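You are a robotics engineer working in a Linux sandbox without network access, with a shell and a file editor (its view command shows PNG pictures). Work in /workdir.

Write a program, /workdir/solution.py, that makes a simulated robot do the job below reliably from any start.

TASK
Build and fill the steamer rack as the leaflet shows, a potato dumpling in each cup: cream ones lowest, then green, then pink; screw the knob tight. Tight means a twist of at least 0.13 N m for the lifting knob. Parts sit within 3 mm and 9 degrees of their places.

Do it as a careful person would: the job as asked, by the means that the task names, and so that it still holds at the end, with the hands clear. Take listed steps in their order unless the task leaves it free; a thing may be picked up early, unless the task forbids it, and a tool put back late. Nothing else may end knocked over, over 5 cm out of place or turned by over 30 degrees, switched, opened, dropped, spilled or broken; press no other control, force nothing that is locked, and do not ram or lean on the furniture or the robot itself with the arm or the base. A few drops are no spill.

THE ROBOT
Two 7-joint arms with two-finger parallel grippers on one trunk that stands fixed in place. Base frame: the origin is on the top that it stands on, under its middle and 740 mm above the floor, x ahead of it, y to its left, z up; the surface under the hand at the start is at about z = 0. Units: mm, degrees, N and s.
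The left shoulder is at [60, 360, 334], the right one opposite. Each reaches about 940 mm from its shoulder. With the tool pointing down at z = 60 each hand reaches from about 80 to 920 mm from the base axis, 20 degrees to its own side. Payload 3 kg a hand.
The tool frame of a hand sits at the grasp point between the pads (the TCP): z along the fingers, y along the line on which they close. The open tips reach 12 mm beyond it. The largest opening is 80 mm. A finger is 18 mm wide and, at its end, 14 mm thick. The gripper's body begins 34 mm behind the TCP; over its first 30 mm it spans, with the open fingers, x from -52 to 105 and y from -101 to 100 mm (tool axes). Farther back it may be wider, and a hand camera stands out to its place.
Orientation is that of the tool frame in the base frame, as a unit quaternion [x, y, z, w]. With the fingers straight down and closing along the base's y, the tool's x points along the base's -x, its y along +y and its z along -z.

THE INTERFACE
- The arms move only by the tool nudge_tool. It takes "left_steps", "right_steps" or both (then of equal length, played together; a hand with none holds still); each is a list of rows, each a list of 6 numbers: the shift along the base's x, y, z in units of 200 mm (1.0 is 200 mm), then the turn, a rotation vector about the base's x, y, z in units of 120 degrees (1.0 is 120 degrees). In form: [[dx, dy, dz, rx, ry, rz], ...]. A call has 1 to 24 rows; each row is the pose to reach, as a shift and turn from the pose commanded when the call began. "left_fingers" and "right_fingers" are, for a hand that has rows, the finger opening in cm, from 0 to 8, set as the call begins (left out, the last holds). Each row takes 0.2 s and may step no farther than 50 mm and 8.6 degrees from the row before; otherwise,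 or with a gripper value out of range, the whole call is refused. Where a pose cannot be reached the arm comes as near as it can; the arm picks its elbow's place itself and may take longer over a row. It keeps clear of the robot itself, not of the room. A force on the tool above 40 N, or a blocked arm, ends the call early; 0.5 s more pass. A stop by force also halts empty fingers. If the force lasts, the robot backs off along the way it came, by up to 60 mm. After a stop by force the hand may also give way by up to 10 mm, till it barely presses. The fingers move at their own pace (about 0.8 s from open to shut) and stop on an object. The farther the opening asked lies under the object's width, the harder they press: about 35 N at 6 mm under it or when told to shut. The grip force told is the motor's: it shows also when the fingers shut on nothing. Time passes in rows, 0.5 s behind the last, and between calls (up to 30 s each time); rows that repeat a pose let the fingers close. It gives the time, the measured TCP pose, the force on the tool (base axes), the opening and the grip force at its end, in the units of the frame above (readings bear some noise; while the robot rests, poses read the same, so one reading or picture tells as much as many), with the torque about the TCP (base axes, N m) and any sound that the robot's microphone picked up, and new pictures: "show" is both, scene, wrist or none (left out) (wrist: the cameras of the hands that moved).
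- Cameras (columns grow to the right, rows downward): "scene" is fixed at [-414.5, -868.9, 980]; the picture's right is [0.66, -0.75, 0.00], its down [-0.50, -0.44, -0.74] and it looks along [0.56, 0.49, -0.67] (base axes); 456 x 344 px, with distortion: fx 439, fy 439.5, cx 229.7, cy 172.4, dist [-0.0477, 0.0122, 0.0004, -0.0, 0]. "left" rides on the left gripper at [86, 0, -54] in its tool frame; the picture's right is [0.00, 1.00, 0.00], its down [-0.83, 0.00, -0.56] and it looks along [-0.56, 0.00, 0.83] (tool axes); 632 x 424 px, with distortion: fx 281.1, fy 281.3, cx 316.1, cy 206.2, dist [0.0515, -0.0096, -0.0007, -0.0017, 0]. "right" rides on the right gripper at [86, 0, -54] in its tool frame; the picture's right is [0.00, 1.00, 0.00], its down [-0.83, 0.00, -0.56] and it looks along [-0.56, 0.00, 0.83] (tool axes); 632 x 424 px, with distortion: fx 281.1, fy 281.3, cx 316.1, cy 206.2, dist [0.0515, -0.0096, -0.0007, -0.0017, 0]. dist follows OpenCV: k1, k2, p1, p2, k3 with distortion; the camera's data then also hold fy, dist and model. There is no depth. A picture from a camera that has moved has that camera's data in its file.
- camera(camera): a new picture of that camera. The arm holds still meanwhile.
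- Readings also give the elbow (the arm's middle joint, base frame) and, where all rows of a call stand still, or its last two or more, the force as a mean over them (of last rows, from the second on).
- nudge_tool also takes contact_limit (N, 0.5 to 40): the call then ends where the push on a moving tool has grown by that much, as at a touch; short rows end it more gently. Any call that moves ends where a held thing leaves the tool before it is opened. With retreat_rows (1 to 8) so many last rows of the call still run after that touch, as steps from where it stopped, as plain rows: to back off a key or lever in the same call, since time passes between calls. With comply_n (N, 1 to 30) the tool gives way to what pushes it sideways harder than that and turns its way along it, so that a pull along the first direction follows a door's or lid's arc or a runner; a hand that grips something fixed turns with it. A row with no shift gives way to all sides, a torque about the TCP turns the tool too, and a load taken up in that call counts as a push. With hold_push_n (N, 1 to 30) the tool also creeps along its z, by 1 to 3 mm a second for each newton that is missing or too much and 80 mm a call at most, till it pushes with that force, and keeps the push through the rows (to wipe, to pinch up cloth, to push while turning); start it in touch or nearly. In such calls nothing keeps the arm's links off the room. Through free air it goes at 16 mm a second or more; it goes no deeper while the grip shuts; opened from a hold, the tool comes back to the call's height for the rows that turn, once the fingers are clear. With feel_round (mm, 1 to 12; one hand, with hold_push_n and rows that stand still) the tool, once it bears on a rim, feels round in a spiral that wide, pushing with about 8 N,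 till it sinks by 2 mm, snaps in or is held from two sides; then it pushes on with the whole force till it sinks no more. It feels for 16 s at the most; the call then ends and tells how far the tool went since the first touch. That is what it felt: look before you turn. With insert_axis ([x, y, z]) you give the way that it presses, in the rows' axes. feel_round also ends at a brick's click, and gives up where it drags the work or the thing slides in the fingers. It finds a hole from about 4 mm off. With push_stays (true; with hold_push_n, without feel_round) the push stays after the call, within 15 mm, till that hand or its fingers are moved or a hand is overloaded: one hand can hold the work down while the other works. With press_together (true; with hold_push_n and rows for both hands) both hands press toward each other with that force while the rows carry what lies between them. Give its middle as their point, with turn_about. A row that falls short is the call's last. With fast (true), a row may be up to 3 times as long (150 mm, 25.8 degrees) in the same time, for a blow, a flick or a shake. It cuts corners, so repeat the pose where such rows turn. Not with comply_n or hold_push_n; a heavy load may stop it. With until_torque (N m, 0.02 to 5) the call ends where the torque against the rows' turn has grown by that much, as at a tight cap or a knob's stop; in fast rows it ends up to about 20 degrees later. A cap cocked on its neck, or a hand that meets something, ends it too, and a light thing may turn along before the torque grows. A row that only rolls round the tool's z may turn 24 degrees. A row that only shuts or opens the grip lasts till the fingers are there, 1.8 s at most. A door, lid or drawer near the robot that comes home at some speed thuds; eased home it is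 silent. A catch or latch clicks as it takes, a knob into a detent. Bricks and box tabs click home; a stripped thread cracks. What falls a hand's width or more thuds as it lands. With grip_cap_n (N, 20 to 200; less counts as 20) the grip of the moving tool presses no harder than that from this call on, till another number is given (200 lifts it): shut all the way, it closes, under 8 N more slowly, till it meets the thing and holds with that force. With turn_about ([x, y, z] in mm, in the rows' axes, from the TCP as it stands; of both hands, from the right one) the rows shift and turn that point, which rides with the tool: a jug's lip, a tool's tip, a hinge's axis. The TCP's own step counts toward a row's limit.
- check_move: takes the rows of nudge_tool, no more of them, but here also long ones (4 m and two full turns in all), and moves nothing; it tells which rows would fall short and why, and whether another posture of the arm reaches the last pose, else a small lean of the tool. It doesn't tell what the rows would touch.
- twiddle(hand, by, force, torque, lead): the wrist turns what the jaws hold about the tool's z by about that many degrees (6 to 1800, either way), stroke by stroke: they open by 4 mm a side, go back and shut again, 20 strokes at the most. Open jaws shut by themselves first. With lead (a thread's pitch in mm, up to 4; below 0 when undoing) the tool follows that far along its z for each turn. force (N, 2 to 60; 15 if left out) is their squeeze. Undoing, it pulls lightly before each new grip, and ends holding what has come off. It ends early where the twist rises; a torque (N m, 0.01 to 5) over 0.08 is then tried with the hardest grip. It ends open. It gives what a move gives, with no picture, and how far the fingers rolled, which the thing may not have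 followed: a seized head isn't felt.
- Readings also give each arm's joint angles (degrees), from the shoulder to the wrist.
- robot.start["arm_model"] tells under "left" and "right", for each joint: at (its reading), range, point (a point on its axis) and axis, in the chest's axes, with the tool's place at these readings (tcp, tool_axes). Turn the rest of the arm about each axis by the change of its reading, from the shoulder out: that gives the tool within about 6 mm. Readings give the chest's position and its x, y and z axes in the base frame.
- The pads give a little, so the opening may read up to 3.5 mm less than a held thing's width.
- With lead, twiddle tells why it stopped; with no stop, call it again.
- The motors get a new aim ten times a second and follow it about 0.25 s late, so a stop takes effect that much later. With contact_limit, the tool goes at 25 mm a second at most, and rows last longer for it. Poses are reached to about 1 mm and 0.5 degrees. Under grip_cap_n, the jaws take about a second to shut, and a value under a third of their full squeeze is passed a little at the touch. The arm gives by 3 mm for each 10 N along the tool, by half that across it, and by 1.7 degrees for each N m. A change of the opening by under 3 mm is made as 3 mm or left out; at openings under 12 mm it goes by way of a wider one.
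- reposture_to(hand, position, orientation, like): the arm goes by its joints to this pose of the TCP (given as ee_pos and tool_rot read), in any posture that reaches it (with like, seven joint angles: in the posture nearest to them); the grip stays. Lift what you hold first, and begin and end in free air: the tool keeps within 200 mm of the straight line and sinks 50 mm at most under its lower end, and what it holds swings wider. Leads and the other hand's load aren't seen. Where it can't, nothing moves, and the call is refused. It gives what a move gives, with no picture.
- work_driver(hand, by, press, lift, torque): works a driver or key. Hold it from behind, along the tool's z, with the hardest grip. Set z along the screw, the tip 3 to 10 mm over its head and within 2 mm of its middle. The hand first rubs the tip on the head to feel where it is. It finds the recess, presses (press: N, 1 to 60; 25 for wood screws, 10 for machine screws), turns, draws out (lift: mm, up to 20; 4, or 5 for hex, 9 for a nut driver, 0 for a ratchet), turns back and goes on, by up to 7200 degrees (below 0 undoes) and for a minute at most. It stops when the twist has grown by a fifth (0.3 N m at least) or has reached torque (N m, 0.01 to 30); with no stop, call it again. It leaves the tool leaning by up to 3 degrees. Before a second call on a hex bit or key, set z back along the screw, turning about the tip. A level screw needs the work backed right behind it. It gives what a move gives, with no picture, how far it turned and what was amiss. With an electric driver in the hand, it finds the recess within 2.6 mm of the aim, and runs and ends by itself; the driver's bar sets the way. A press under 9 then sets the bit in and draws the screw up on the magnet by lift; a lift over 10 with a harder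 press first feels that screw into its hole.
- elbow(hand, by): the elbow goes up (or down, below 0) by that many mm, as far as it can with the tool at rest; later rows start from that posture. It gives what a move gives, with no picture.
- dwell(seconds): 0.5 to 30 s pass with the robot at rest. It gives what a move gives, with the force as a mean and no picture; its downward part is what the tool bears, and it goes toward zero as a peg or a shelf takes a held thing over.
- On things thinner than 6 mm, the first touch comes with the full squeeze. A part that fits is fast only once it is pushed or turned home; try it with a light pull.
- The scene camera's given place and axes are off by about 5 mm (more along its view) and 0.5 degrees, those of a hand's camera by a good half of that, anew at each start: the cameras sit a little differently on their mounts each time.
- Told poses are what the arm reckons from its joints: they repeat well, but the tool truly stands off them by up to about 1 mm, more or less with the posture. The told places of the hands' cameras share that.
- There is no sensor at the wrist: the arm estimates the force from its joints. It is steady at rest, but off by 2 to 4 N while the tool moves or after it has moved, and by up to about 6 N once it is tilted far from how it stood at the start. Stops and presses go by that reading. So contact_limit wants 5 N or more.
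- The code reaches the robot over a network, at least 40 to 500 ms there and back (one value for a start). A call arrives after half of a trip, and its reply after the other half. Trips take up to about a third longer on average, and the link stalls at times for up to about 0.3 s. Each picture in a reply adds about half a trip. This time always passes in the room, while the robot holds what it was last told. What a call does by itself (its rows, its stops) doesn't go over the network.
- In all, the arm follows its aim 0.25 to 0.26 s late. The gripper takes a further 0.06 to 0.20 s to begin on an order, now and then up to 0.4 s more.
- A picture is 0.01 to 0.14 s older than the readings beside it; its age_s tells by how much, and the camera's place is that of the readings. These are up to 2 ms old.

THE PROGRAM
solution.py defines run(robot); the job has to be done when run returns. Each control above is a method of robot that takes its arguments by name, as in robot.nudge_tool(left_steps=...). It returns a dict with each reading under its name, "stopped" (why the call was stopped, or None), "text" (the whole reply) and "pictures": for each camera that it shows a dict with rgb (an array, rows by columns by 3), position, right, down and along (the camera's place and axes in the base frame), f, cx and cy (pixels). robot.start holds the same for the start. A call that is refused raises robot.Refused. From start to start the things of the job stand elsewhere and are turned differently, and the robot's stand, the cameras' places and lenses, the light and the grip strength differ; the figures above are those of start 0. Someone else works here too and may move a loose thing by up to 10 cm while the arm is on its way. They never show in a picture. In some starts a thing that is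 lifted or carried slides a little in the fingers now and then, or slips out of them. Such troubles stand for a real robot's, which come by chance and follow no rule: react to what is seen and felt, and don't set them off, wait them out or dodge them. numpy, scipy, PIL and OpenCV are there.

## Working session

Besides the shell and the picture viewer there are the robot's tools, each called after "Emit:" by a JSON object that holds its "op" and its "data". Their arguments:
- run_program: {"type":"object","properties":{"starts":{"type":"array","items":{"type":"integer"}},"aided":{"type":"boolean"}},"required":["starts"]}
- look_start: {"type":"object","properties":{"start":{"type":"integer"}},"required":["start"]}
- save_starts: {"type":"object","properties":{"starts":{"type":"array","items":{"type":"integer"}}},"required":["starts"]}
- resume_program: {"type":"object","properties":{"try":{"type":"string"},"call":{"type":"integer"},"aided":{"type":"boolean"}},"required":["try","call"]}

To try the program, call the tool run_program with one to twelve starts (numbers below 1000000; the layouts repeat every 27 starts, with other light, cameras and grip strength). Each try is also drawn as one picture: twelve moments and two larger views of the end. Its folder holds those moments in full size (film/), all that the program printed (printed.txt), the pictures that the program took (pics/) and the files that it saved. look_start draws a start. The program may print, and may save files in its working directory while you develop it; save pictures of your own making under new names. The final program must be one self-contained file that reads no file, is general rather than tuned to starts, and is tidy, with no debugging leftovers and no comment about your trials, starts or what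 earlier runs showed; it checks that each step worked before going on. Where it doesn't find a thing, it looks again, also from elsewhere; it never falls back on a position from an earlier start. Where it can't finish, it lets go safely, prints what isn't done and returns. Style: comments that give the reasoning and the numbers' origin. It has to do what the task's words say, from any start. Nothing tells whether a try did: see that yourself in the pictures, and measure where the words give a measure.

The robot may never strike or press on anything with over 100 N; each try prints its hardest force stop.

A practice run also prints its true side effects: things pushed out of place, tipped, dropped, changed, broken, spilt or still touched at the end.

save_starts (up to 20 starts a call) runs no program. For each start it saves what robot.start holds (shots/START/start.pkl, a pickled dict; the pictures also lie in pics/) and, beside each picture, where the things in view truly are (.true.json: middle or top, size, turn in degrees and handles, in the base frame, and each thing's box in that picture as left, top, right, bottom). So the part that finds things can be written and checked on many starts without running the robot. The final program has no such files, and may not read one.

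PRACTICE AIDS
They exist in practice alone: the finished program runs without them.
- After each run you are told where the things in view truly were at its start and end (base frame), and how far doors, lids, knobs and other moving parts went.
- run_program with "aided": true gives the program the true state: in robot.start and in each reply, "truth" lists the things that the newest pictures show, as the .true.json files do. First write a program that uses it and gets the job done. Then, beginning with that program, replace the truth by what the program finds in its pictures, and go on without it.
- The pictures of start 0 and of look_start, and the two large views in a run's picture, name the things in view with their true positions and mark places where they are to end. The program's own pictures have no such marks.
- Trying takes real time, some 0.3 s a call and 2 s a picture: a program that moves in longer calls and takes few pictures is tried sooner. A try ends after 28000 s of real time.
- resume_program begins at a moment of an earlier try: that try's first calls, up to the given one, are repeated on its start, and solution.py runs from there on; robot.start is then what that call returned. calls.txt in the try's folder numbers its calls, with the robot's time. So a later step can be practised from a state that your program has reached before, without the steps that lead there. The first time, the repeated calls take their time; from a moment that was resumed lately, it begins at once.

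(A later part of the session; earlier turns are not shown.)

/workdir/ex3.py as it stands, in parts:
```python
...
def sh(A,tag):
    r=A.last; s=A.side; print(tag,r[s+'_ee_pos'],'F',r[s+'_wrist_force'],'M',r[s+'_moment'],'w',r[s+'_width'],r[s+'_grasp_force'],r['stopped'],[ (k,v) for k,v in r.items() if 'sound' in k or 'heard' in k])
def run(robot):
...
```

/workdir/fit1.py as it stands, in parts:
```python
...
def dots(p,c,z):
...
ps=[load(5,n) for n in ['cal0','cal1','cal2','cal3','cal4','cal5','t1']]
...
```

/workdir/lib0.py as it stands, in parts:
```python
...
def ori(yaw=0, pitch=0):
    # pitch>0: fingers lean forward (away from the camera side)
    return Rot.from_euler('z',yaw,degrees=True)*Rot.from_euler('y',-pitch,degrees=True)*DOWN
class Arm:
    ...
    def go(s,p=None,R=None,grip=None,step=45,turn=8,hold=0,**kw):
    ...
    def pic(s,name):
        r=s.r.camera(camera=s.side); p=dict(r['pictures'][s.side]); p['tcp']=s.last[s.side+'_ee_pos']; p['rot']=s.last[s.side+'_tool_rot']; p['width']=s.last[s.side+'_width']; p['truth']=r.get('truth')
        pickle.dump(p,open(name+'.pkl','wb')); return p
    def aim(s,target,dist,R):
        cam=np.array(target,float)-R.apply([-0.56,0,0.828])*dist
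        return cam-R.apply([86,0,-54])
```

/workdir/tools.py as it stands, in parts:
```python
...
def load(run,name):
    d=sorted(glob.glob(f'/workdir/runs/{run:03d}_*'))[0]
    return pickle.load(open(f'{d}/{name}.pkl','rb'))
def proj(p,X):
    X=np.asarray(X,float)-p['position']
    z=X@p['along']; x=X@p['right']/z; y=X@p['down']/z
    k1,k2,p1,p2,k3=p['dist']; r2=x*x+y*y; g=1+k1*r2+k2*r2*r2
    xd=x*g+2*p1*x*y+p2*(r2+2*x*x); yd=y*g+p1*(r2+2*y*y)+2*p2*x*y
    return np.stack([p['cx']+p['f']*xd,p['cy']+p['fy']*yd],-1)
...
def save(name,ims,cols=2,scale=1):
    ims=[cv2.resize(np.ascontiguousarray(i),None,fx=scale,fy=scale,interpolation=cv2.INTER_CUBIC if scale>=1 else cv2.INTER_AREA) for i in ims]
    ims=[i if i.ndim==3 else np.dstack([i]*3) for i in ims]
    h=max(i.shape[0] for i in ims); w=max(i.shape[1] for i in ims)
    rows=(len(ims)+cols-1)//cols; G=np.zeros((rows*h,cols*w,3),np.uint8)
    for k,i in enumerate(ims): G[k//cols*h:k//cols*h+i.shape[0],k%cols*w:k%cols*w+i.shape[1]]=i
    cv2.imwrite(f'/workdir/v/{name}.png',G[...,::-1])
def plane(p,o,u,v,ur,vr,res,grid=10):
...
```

View /workdir/v/a.png

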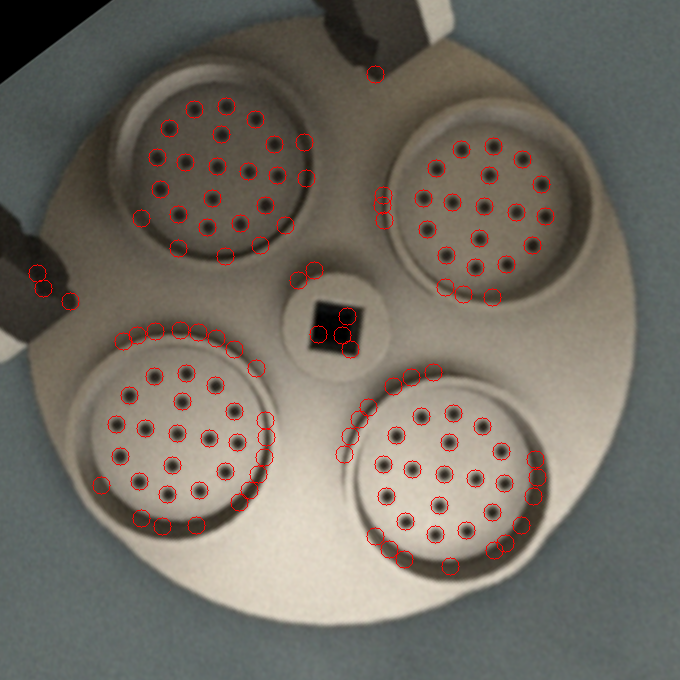

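```bash
cd /workdir; cat > fit2.py <<'EOF'
from fit1 import *
def pat(a,r1,r2):
    cup=[(0,0)]+[(r1*np.cos(t),r1*np.sin(t)) for t in np.arange(4)*np.pi/2]+[(r2*np.cos(t),r2*np.sin(t)) for t in np.arange(12)*np.pi/6]
    return np.array([(sx*a+x,sy*a+y,0) for sx in(1,-1) for sy in (1,-1) for x,y in cup])
obs=[]
for p in ps:
    P=dots(p,c,2.5); M=Rot.from_euler('z',-98.3,degrees=True).apply(pat(33.6,8,15.2))+c+[0,0,2.5]
    T=cKDTree(P)
    best=max(((np.minimum(T.query(M+[dx,dy,0])[0],1.5).sum()*-1,dx,dy) for dx in np.arange(-9,9,.5) for dy in np.arange(-9,9,.5)))
    M=M+[best[1],best[2],0]; d,i=T.query(M); ok=d<1.2
    A=np.c_[M[:,:2],np.ones(68)]; M2=A@np.linalg.lstsq(A[ok],P[i[ok]],rcond=None)[0]; d,i=T.query(M2); ok=d<0.3
    print(best[1:],ok.sum()); obs.append((ok,proj(p,P[i[ok]])))
def cam(p,x):
    q=dict(p); R=np.c_[p['right'],p['down'],p['along']]; q['position']=p['position']+R@x[:3]; R=R@Rot.from_rotvec(x[3:6],degrees=True).as_matrix()
    q['right'],q['down'],q['along']=R.T; q['f']=p['f']*(1+x[6]); q['fy']=p['fy']*(1+x[6]); return q
def f(x,pr=0):
    M=Rot.from_euler('z',x[10],degrees=True).apply(pat(*x[11:14]))+x[7:10]; out=[]
    for k,(p,(ok,uv)) in enumerate(zip(ps,obs)):
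        e=x[14+6*k:20+6*k]; r=proj(cam(p,x[:7]+np.r_[e,0]),M[ok])-uv; out+=[r.ravel()/0.15,e[:3]/0.3,e[3:]/0.05]
        if pr: print(k,r.std().round(3),e.round(2))
    return np.concatenate(out)
s=least_squares(f,np.r_[np.zeros(7),458,-23,2.5,-98,33.3,8,15,np.zeros(6*len(ps))]); np.set_printoptions(suppress=True); print(s.x[:14].round(3)); f(s.x,1)
print(np.sqrt(np.diag(np.linalg.inv(s.jac.T@s.jac)))[:14].round(3))
pickle.dump(s.x[:14],open('cal5.pkl','wb'))
x=s.x; p=cam(ps[2],x); q=cam(load(5,'t2'),x); u=Rot.from_euler('z',x[10]+45,degrees=True).apply([1,0,0]); v=np.cross([0,0,1],u)
save('a',[plane(p,[x[7],x[8],0],u,[0,0,1],(-80,80),(-15,35),0.12,5),plane(cam(ps[-1],x),[x[7],x[8],12],u,v,(-80,80),(-30,30),0.12,5)],1)
EOF
python3 fit2.py
sed -n '1,5p' ex3.py >> lib0.py
cat > ex4.py <<'EOF'
def run(robot):
    L=Arm(robot,'left'); R=Arm(robot,'right'); Z=np.array([0,0,1.])
    L.go([400,520,330],ori(30))
    R.go([458,-23,300],ori(37,-35))
    def tray():
        t=[t for t in R.last['truth'] if 'tray' in t['name'] and t['centre'][0]>380][0]; return t
    U=lambda a:np.array([np.cos(np.radians(a)),np.sin(np.radians(a)),0])
    for name,da,rad,lat,pit,op in [('A45o',135,52,0,-45,62),('D52',90,33.5,0,-52,36),('A15',135,47.5,0,-15,62),('D20',90,33.5,0,-20,36),('C45',135,47.5,24,-45,14),('hub',90,0,0,0,32)]:
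        t=tray(); c=np.array(t['centre'])*[1,1,0]; a=t['yaw']+da; g=c+rad*U(a)+lat*U(a+90)
        R.go(g+50*Z,ori(a,pit),grip=op); R.go(g+26*Z)
        R.go(g+10*Z,step=2,contact_limit=6); sh(R,name+' touch')
        R.go(grip=0,hold=2); sh(R,'shut'); z=R.p[2]
        R.go(R.p+50*Z,step=10,hold=3); sh(R,'lifted'); print('   ',tray())
        R.go(R.p+60*Z);R.go(R.p-60*Z); robot.dwell(seconds=10); R.go(); sh(R,'later'); R.pic(name); print('   ',tray())
        R.go(R.p*[1,1,0]+(z+1)*Z,step=10); R.go(grip=op); R.go(R.p+40*Z)
EOF
sed -i "s/,r\['stopped'\],r\['text'\]\[:300\].replace('\\\\n',' | '))/,(r['stopped'] or r['text'].split('\\\\n')[-1])[:90])/; s/r\[s+'_grasp_force'\],r\['stopped'\],/r[s+'_grasp_force'],/" lib0.py
cat lib0.py ex4.py > solution.py
```

```text
(np.float64(5.0), np.float64(2.5)) 68
(np.float64(6.0), np.float64(-1.0)) 68
(np.float64(6.5), np.float64(3.5)) 67
(np.float64(-1.0), np.float64(3.5)) 68
(np.float64(-0.5), np.float64(2.5)) 68
(np.float64(1.5), np.float64(3.5)) 68
(np.float64(5.0), np.float64(2.0)) 68
[ -0.53   -3.684   0.801   0.014   0.032  -0.174   0.    460.22  -23.185
   3.537 -98.442  33.493   7.993  15.21 ]
0 0.067 [ 0.1  -0.06 -0.22  0.03  0.01  0.03]
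1 0.068 [-0.03 -0.13 -0.06  0.03 -0.03 -0.01]
2 0.063 [-0.02 -0.06  0.14  0.03  0.   -0.  ]
3 0.06 [ 0.    0.09 -0.16 -0.06  0.01 -0.03]
4 0.067 [ 0.08  0.04  0.04 -0.01 -0.01  0.03]
5 0.065 [-0.1  -0.09  0.22 -0.02 -0.02 -0.05]
6 0.075 [-0.04  0.2   0.04  0.    0.03  0.04]
[0.192 0.185 1.59  0.033 0.036 0.086 0.003 0.169 0.163 0.413 0.086 0.272
 0.065 0.123]
```

View /workdir/v/a.png

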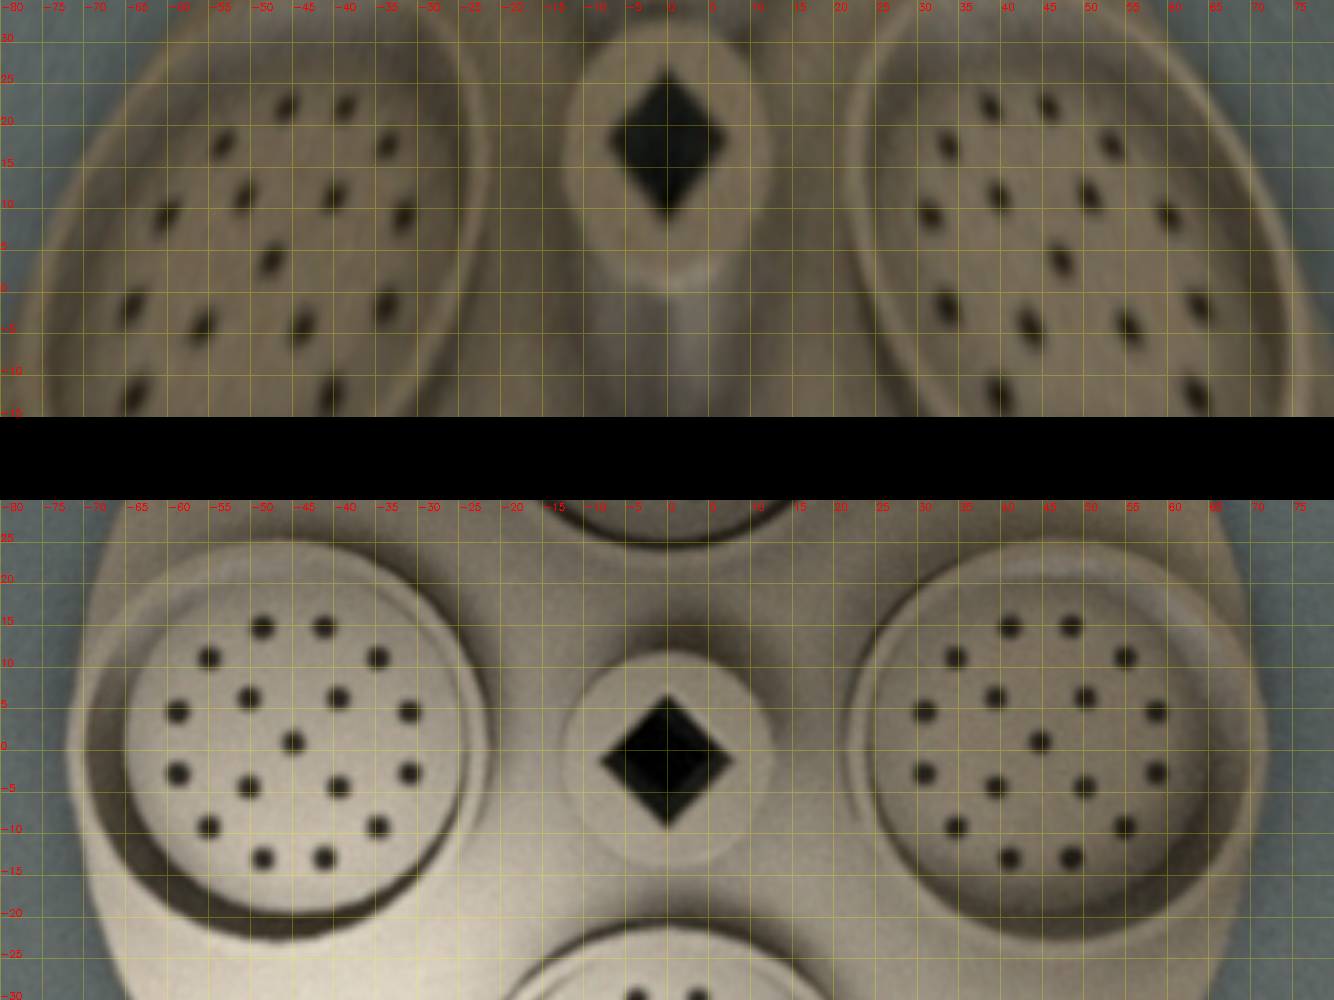

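Emit:
{"op": "run_program", "data": {"starts": [1], "aided": true}}

```text
start 1: the program ran to its end; ended at 158 s after 80 calls; force stops 0; side effects: none; picture: runs/006_start1/film.png
truly, at the start (base frame, mm): steamer foot middle [320.0, -204.0, 94.0], turned -89.0 degrees; plain dumpling middle [238.0, -621.0, 25.0], turned -79.0 degrees; plain dumpling middle [379.0, -592.0, 25.0], turned -79.0 degrees; plain dumpling middle [308.0, -606.0, 25.0], turned -79.0 degrees; plain dumpling middle [211.0, -487.0, 25.0], turned -79.0 degrees; steamer tray middle [265.0, -30.0, 9.0], turned -88.0 degrees; spacer tube middle [206.0, -159.0, 14.0], turned -71.0 degrees; spinach dumpling middle [365.0, -526.0, 25.0], turned -79.0 degrees; spinach dumpling middle [339.0, -392.0, 25.0], turned -79.0 degrees; spinach dumpling middle [224.0, -554.0, 25.0], turned -79.0 degrees; spinach dumpling middle [295.0, -540.0, 25.0], turned -79.0 degrees; steamer tray middle [458.0, -23.0, 9.0], turned -98.0 degrees; spacer tube middle [193.0, -208.0, 14.0], turned -89.0 degrees; beet dumpling middle [282.0, -473.0, 25.0], turned -79.0 degrees; beet dumpling middle [352.0, -459.0, 25.0], turned -79.0 degrees; beet dumpling middle [198.0, -421.0, 25.0], turned -79.0 degrees
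truly, at the end (base frame, mm): steamer foot middle [320.0, -204.0, 94.0], turned -89.0 degrees; plain dumpling middle [238.0, -621.0, 25.0], turned -79.0 degrees; plain dumpling middle [379.0, -592.0, 25.0], turned -79.0 degrees; plain dumpling middle [308.0, -606.0, 25.0], turned -79.0 degrees; plain dumpling middle [211.0, -487.0, 25.0], turned -79.0 degrees; steamer tray middle [265.0, -30.0, 9.0], turned -88.0 degrees; spacer tube middle [206.0, -159.0, 14.0], turned -71.0 degrees; spinach dumpling middle [365.0, -526.0, 25.0], turned -79.0 degrees; spinach dumpling middle [339.0, -392.0, 25.0], turned -79.0 degrees; spinach dumpling middle [224.0, -554.0, 25.0], turned -79.0 degrees; spinach dumpling middle [295.0, -540.0, 25.0], turned -79.0 degrees; steamer tray middle [444.0, -7.0, 9.0], turned -117.0 degrees; spacer tube middle [193.0, -208.0, 14.0], turned -89.0 degrees; beet dumpling middle [282.0, -473.0, 25.0], turned -79.0 degrees; beet dumpling middle [352.0, -459.0, 25.0], turned -79.0 degrees; beet dumpling middle [198.0, -421.0, 25.0], turned -79.0 degrees
ed in row 6 (right hand): the force on the tool changed by as much as was asked; the 
D20 touch [480.7, -24.9, 17.8] F [0.0, -1.9, 0.0] M [0.14, -0.02, 0.08] w 35.7 0.1 []
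!! right aim [480.7 -24.9  17.8] at [482.6 -24.2  23.9] chest axes: [[1.0, 0.0, 0.0002], [0.0, 1.0, 0.0], [-0.0002, 0.0, 1.0]]
shut [482.6, -24.2, 23.9] F [0.4, -1.2, 14.4] M [0.1, -0.02, 0.03] w 0.0 29.3 []
!! right aim [482.6 -24.2  73.9] at [480.2 -25.6  67.6] chest axes: [[1.0, 0.0, 0.0], [0.0, 1.0, 0.0], [0.0, 0.0, 1.0]]
lifted [480.2, -25.6, 67.6] F [1.8, -1.4, 0.6] M [0.02, 0.09, -0.05] w 0.0 29.4 []
    {'name': 'steamer tray', 'centre': [451.0, -14.0, 9.0], 'size': [152.0, 152.0, 18.0], 'yaw': -107.0, 'tilt': 0, 'foot_top_z': [0.0, 18.0]}
later [479.9, -25.3, 67.4] F [1.8, -1.9, 1.5] M [0.2, 0.12, 0.04] w 0.0 29.7 []
    {'name': 'steamer tray', 'centre': [451.0, -14.0, 9.0], 'size': [152.0, 152.0, 18.0], 'yaw': -107.0, 'tilt': 0, 'foot_top_z': [0.0, 18.0]}
!! right aim [481.67269315  29.49064146  10.        ] at [481.3  29.9  18.1] stopped in row 7 (right hand): the force on the tool changed by as much as was asked; the 
C45 touch [481.3, 29.9, 18.1] F [1.8, -0.1, 3.0] M [-0.01, -0.01, 0.01] w 13.9 0.0 []
shut [481.5, 29.9, 18.5] F [2.1, -1.2, 2.7] M [-0.2, -0.17, -0.01] w 1.7 38.2 []
lifted [481.7, 29.6, 67.6] F [3.3, -1.6, -1.8] M [0.08, 0.28, -0.09] w 1.4 38.6 []
    {'name': 'steamer tray', 'centre': [444.0, -7.0, 50.0], 'size': [152.0, 152.0, 18.0], 'yaw': -116.0, 'tilt': 9, 'foot_top_z': [28.0, 72.0]}
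later [481.6, 29.6, 67.7] F [1.6, -0.7, -1.6] M [-0.03, 0.15, 0.01] w 1.0 37.9 []
    {'name': 'steamer tray', 'centre': [444.0, -7.0, 49.0], 'size': [152.0, 152.0, 18.0], 'yaw': -116.0, 'tilt': 10, 'foot_top_z': [26.0, 72.0]}
!! right aim [444.  -7.  10.] at [444.7  -7.   15.7] stopped in row 7 (right hand): the force on the tool changed by as much as was asked; the 
hub touch [444.7, -7.0, 15.7] F [0.8, -1.5, 0.4] M [0.15, -0.01, 0.17] w 32.3 0.1 []
shut [444.7, -7.0, 15.8] F [0.8, -1.7, 0.2] M [0.26, -0.07, 0.19] w 24.5 37.9 []
lifted [443.9, -7.3, 65.8] F [1.0, -0.4, -0.9] M [0.1, 0.03, 0.04] w 24.5 37.4 []
    {'name': 'steamer tray', 'centre': [443.0, -7.0, 59.0], 'size': [152.0, 152.0, 18.0], 'yaw': -117.0, 'tilt': 0, 'foot_top_z': [50.0, 68.0]}
later [444.3, -6.9, 65.9] F [0.6, -1.6, -0.9] M [0.19, 0.08, 0.03] w 24.5 38.3 []
    {'name': 'steamer tray', 'centre': [444.0, -7.0, 59.0], 'size': [152.0, 152.0, 18.0], 'yaw': -117.0, 'tilt': 0, 'foot_top_z': [50.0, 68.0]}
```

```bash
cd /workdir; grep -v '^!!' runs/006*/printed.txt | sed "s/'name': 'steamer tray', //; s/'size': [^]]*\], //" | cut -c1-150 | head -20
```

```text
A45o touch [500.3, 8.7, 18.1] F [0.9, 0.2, 1.4] M [-0.12, 0.11, 0.18] w 61.9 0.0 []
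shut [499.1, 7.9, 18.2] F [1.6, 0.7, 1.4] M [-0.15, 0.14, 0.16] w 49.6 37.3 []
lifted [499.7, 8.4, 68.0] F [2.1, 0.3, 1.0] M [0.07, -0.02, 0.16] w 47.9 37.2 []
    {'centre': [452.0, -17.0, 58.0], 'yaw': -107.0, 'tilt': 1, 'foot_top_z': [47.0, 69.0]}
later [499.7, 8.3, 68.1] F [1.4, -0.8, -0.5] M [0.11, 0.11, 0.05] w 47.9 37.5 []
    {'centre': [453.0, -18.0, 57.0], 'yaw': -107.0, 'tilt': 2, 'foot_top_z': [44.0, 70.0]}
D52 touch [483.0, -28.1, 17.5] F [2.7, -0.6, 1.5] M [-0.12, 0.33, 0.09] w 36.0 0.0 []
shut [486.1, -28.3, 21.4] F [5.9, -1.5, 9.2] M [-0.14, 0.36, 0.09] w 19.0 38.2 []
lifted [483.5, -28.9, 36.0] F [3.7, 0.2, 0.1] M [-0.28, 0.43, 0.22] w 0.0 28.5 []
    {'centre': [447.0, -17.0, 9.0], 'yaw': -107.0, 'tilt': 0, 'foot_top_z': [0.0, 18.0]}
later [483.4, -28.8, 35.7] F [4.0, -2.3, -0.6] M [0.01, 0.44, 0.08] w 0.0 28.8 []
    {'centre': [447.0, -17.0, 9.0], 'yaw': -107.0, 'tilt': 0, 'foot_top_z': [0.0, 18.0]}
A15 touch [489.7, 6.8, 17.6] F [0.9, -1.5, 0.6] M [0.14, 0.12, 0.06] w 61.9 0.0 []
shut [489.6, 6.1, 17.4] F [1.1, -1.7, -0.3] M [0.22, 0.13, 0.07] w 49.6 37.1 []
lifted [489.9, 6.3, 67.2] F [0.7, -1.0, -1.4] M [0.06, 0.08, 0.06] w 49.6 38.3 []
    {'centre': [448.0, -16.0, 58.0], 'yaw': -107.0, 'tilt': 1, 'foot_top_z': [48.0, 69.0]}
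later [489.7, 5.8, 67.3] F [0.0, -2.2, -1.0] M [0.35, -0.05, 0.11] w 49.6 38.1 []
    {'centre': [448.0, -16.0, 58.0], 'yaw': -107.0, 'tilt': 1, 'foot_top_z': [47.0, 69.0]}
D20 touch [480.7, -24.9, 17.8] F [0.0, -1.9, 0.0] M [0.14, -0.02, 0.08] w 35.7 0.1 []
shut [482.6, -24.2, 23.9] F [0.4, -1.2, 14.4] M [0.1, -0.02, 0.03] w 0.0 29.3 []
```

```bash
cd /workdir
python3 -c "
from tools import *
ims=[]
for s in range(27):
    d=pickle.load(open(f'shots/{s}/start.pkl','rb'))
    im=plane(d['pictures']['scene'],[0,0,0],[0,-1,0],[1,0,0],(-450,800),(-100,900),4,100); cv2.putText(im,str(s),(280,240),0,0.6,(255,255,0),2); ims.append(im)
save('a',ims,6)
"
```

```text
(no output)
```

View /workdir/v/a.png

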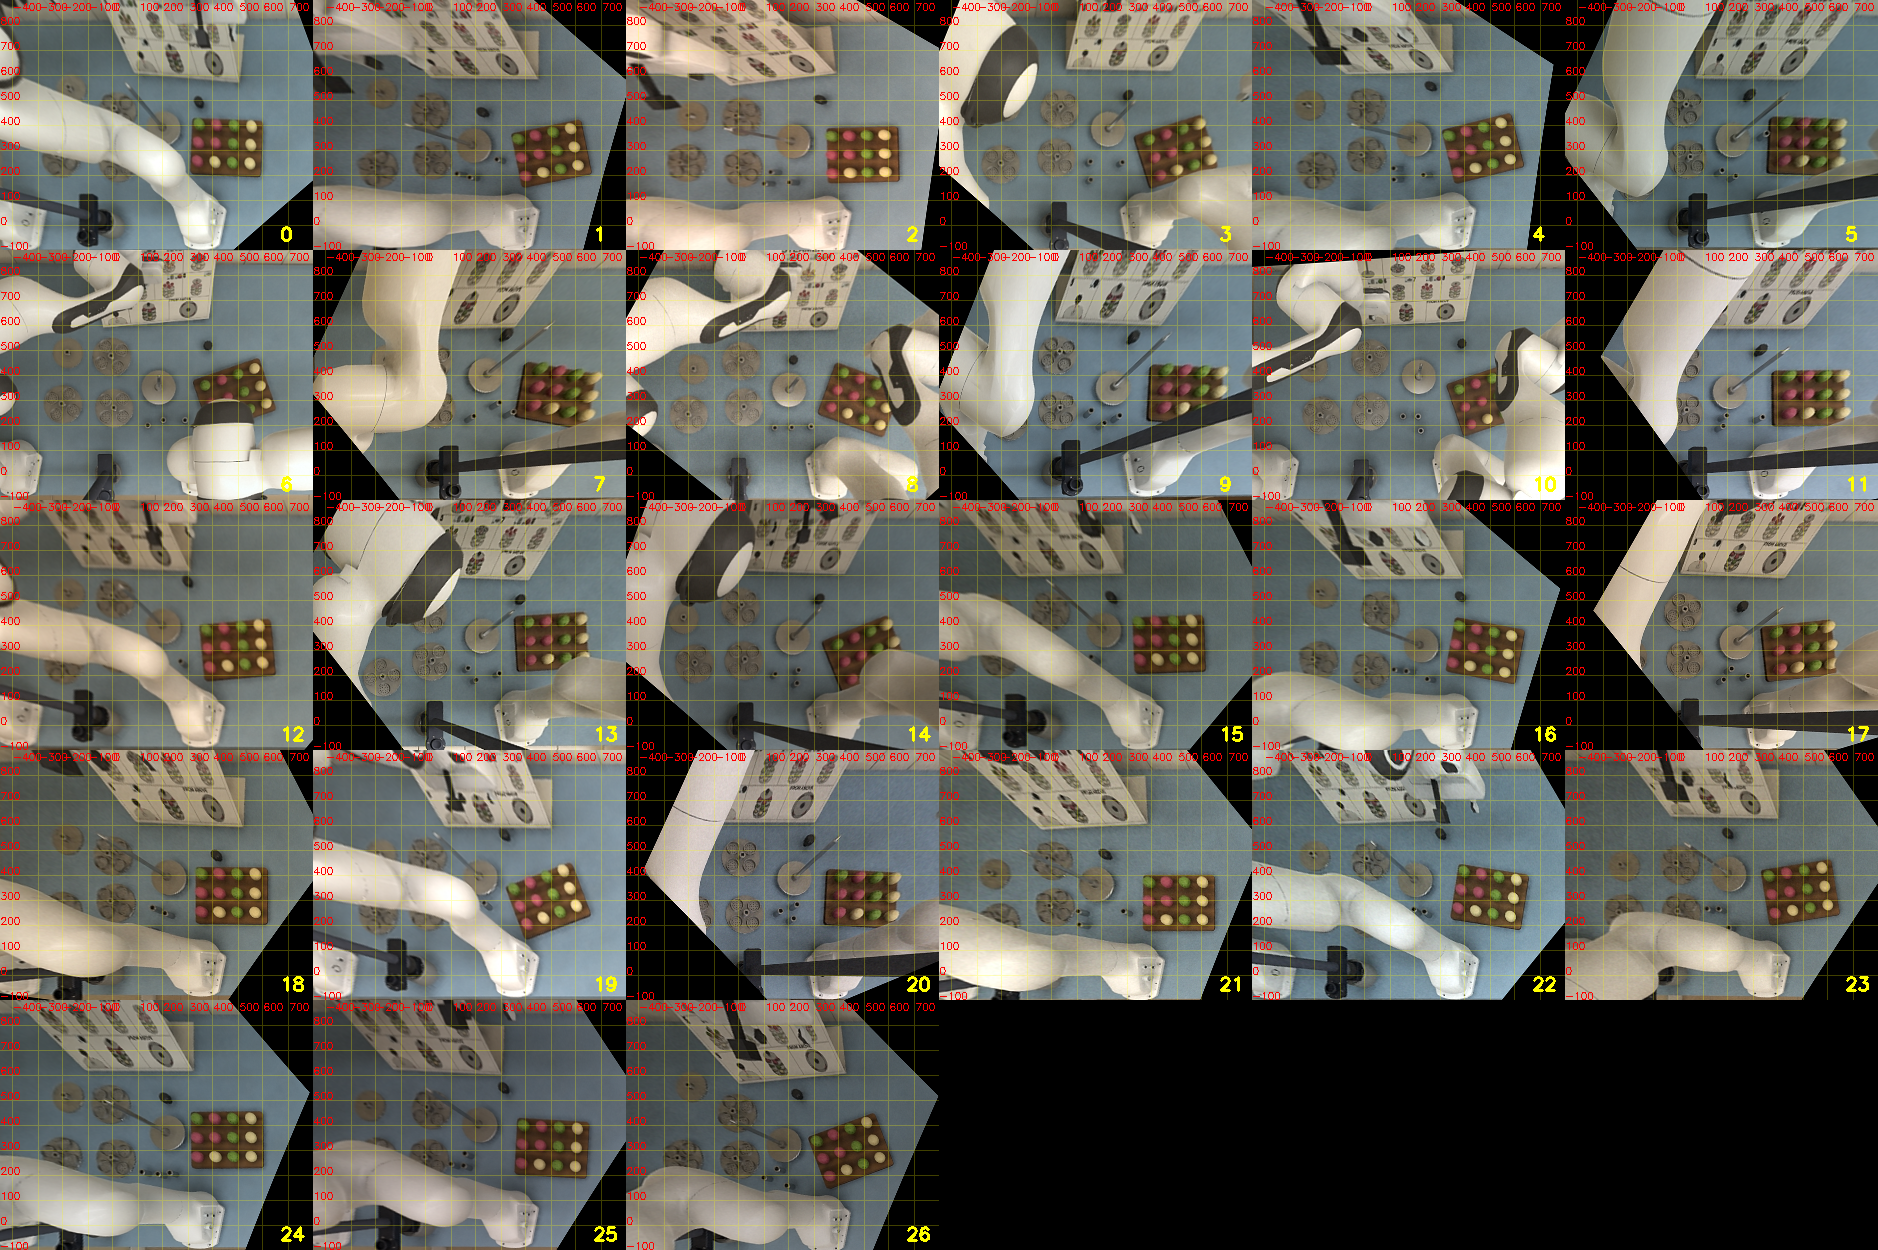

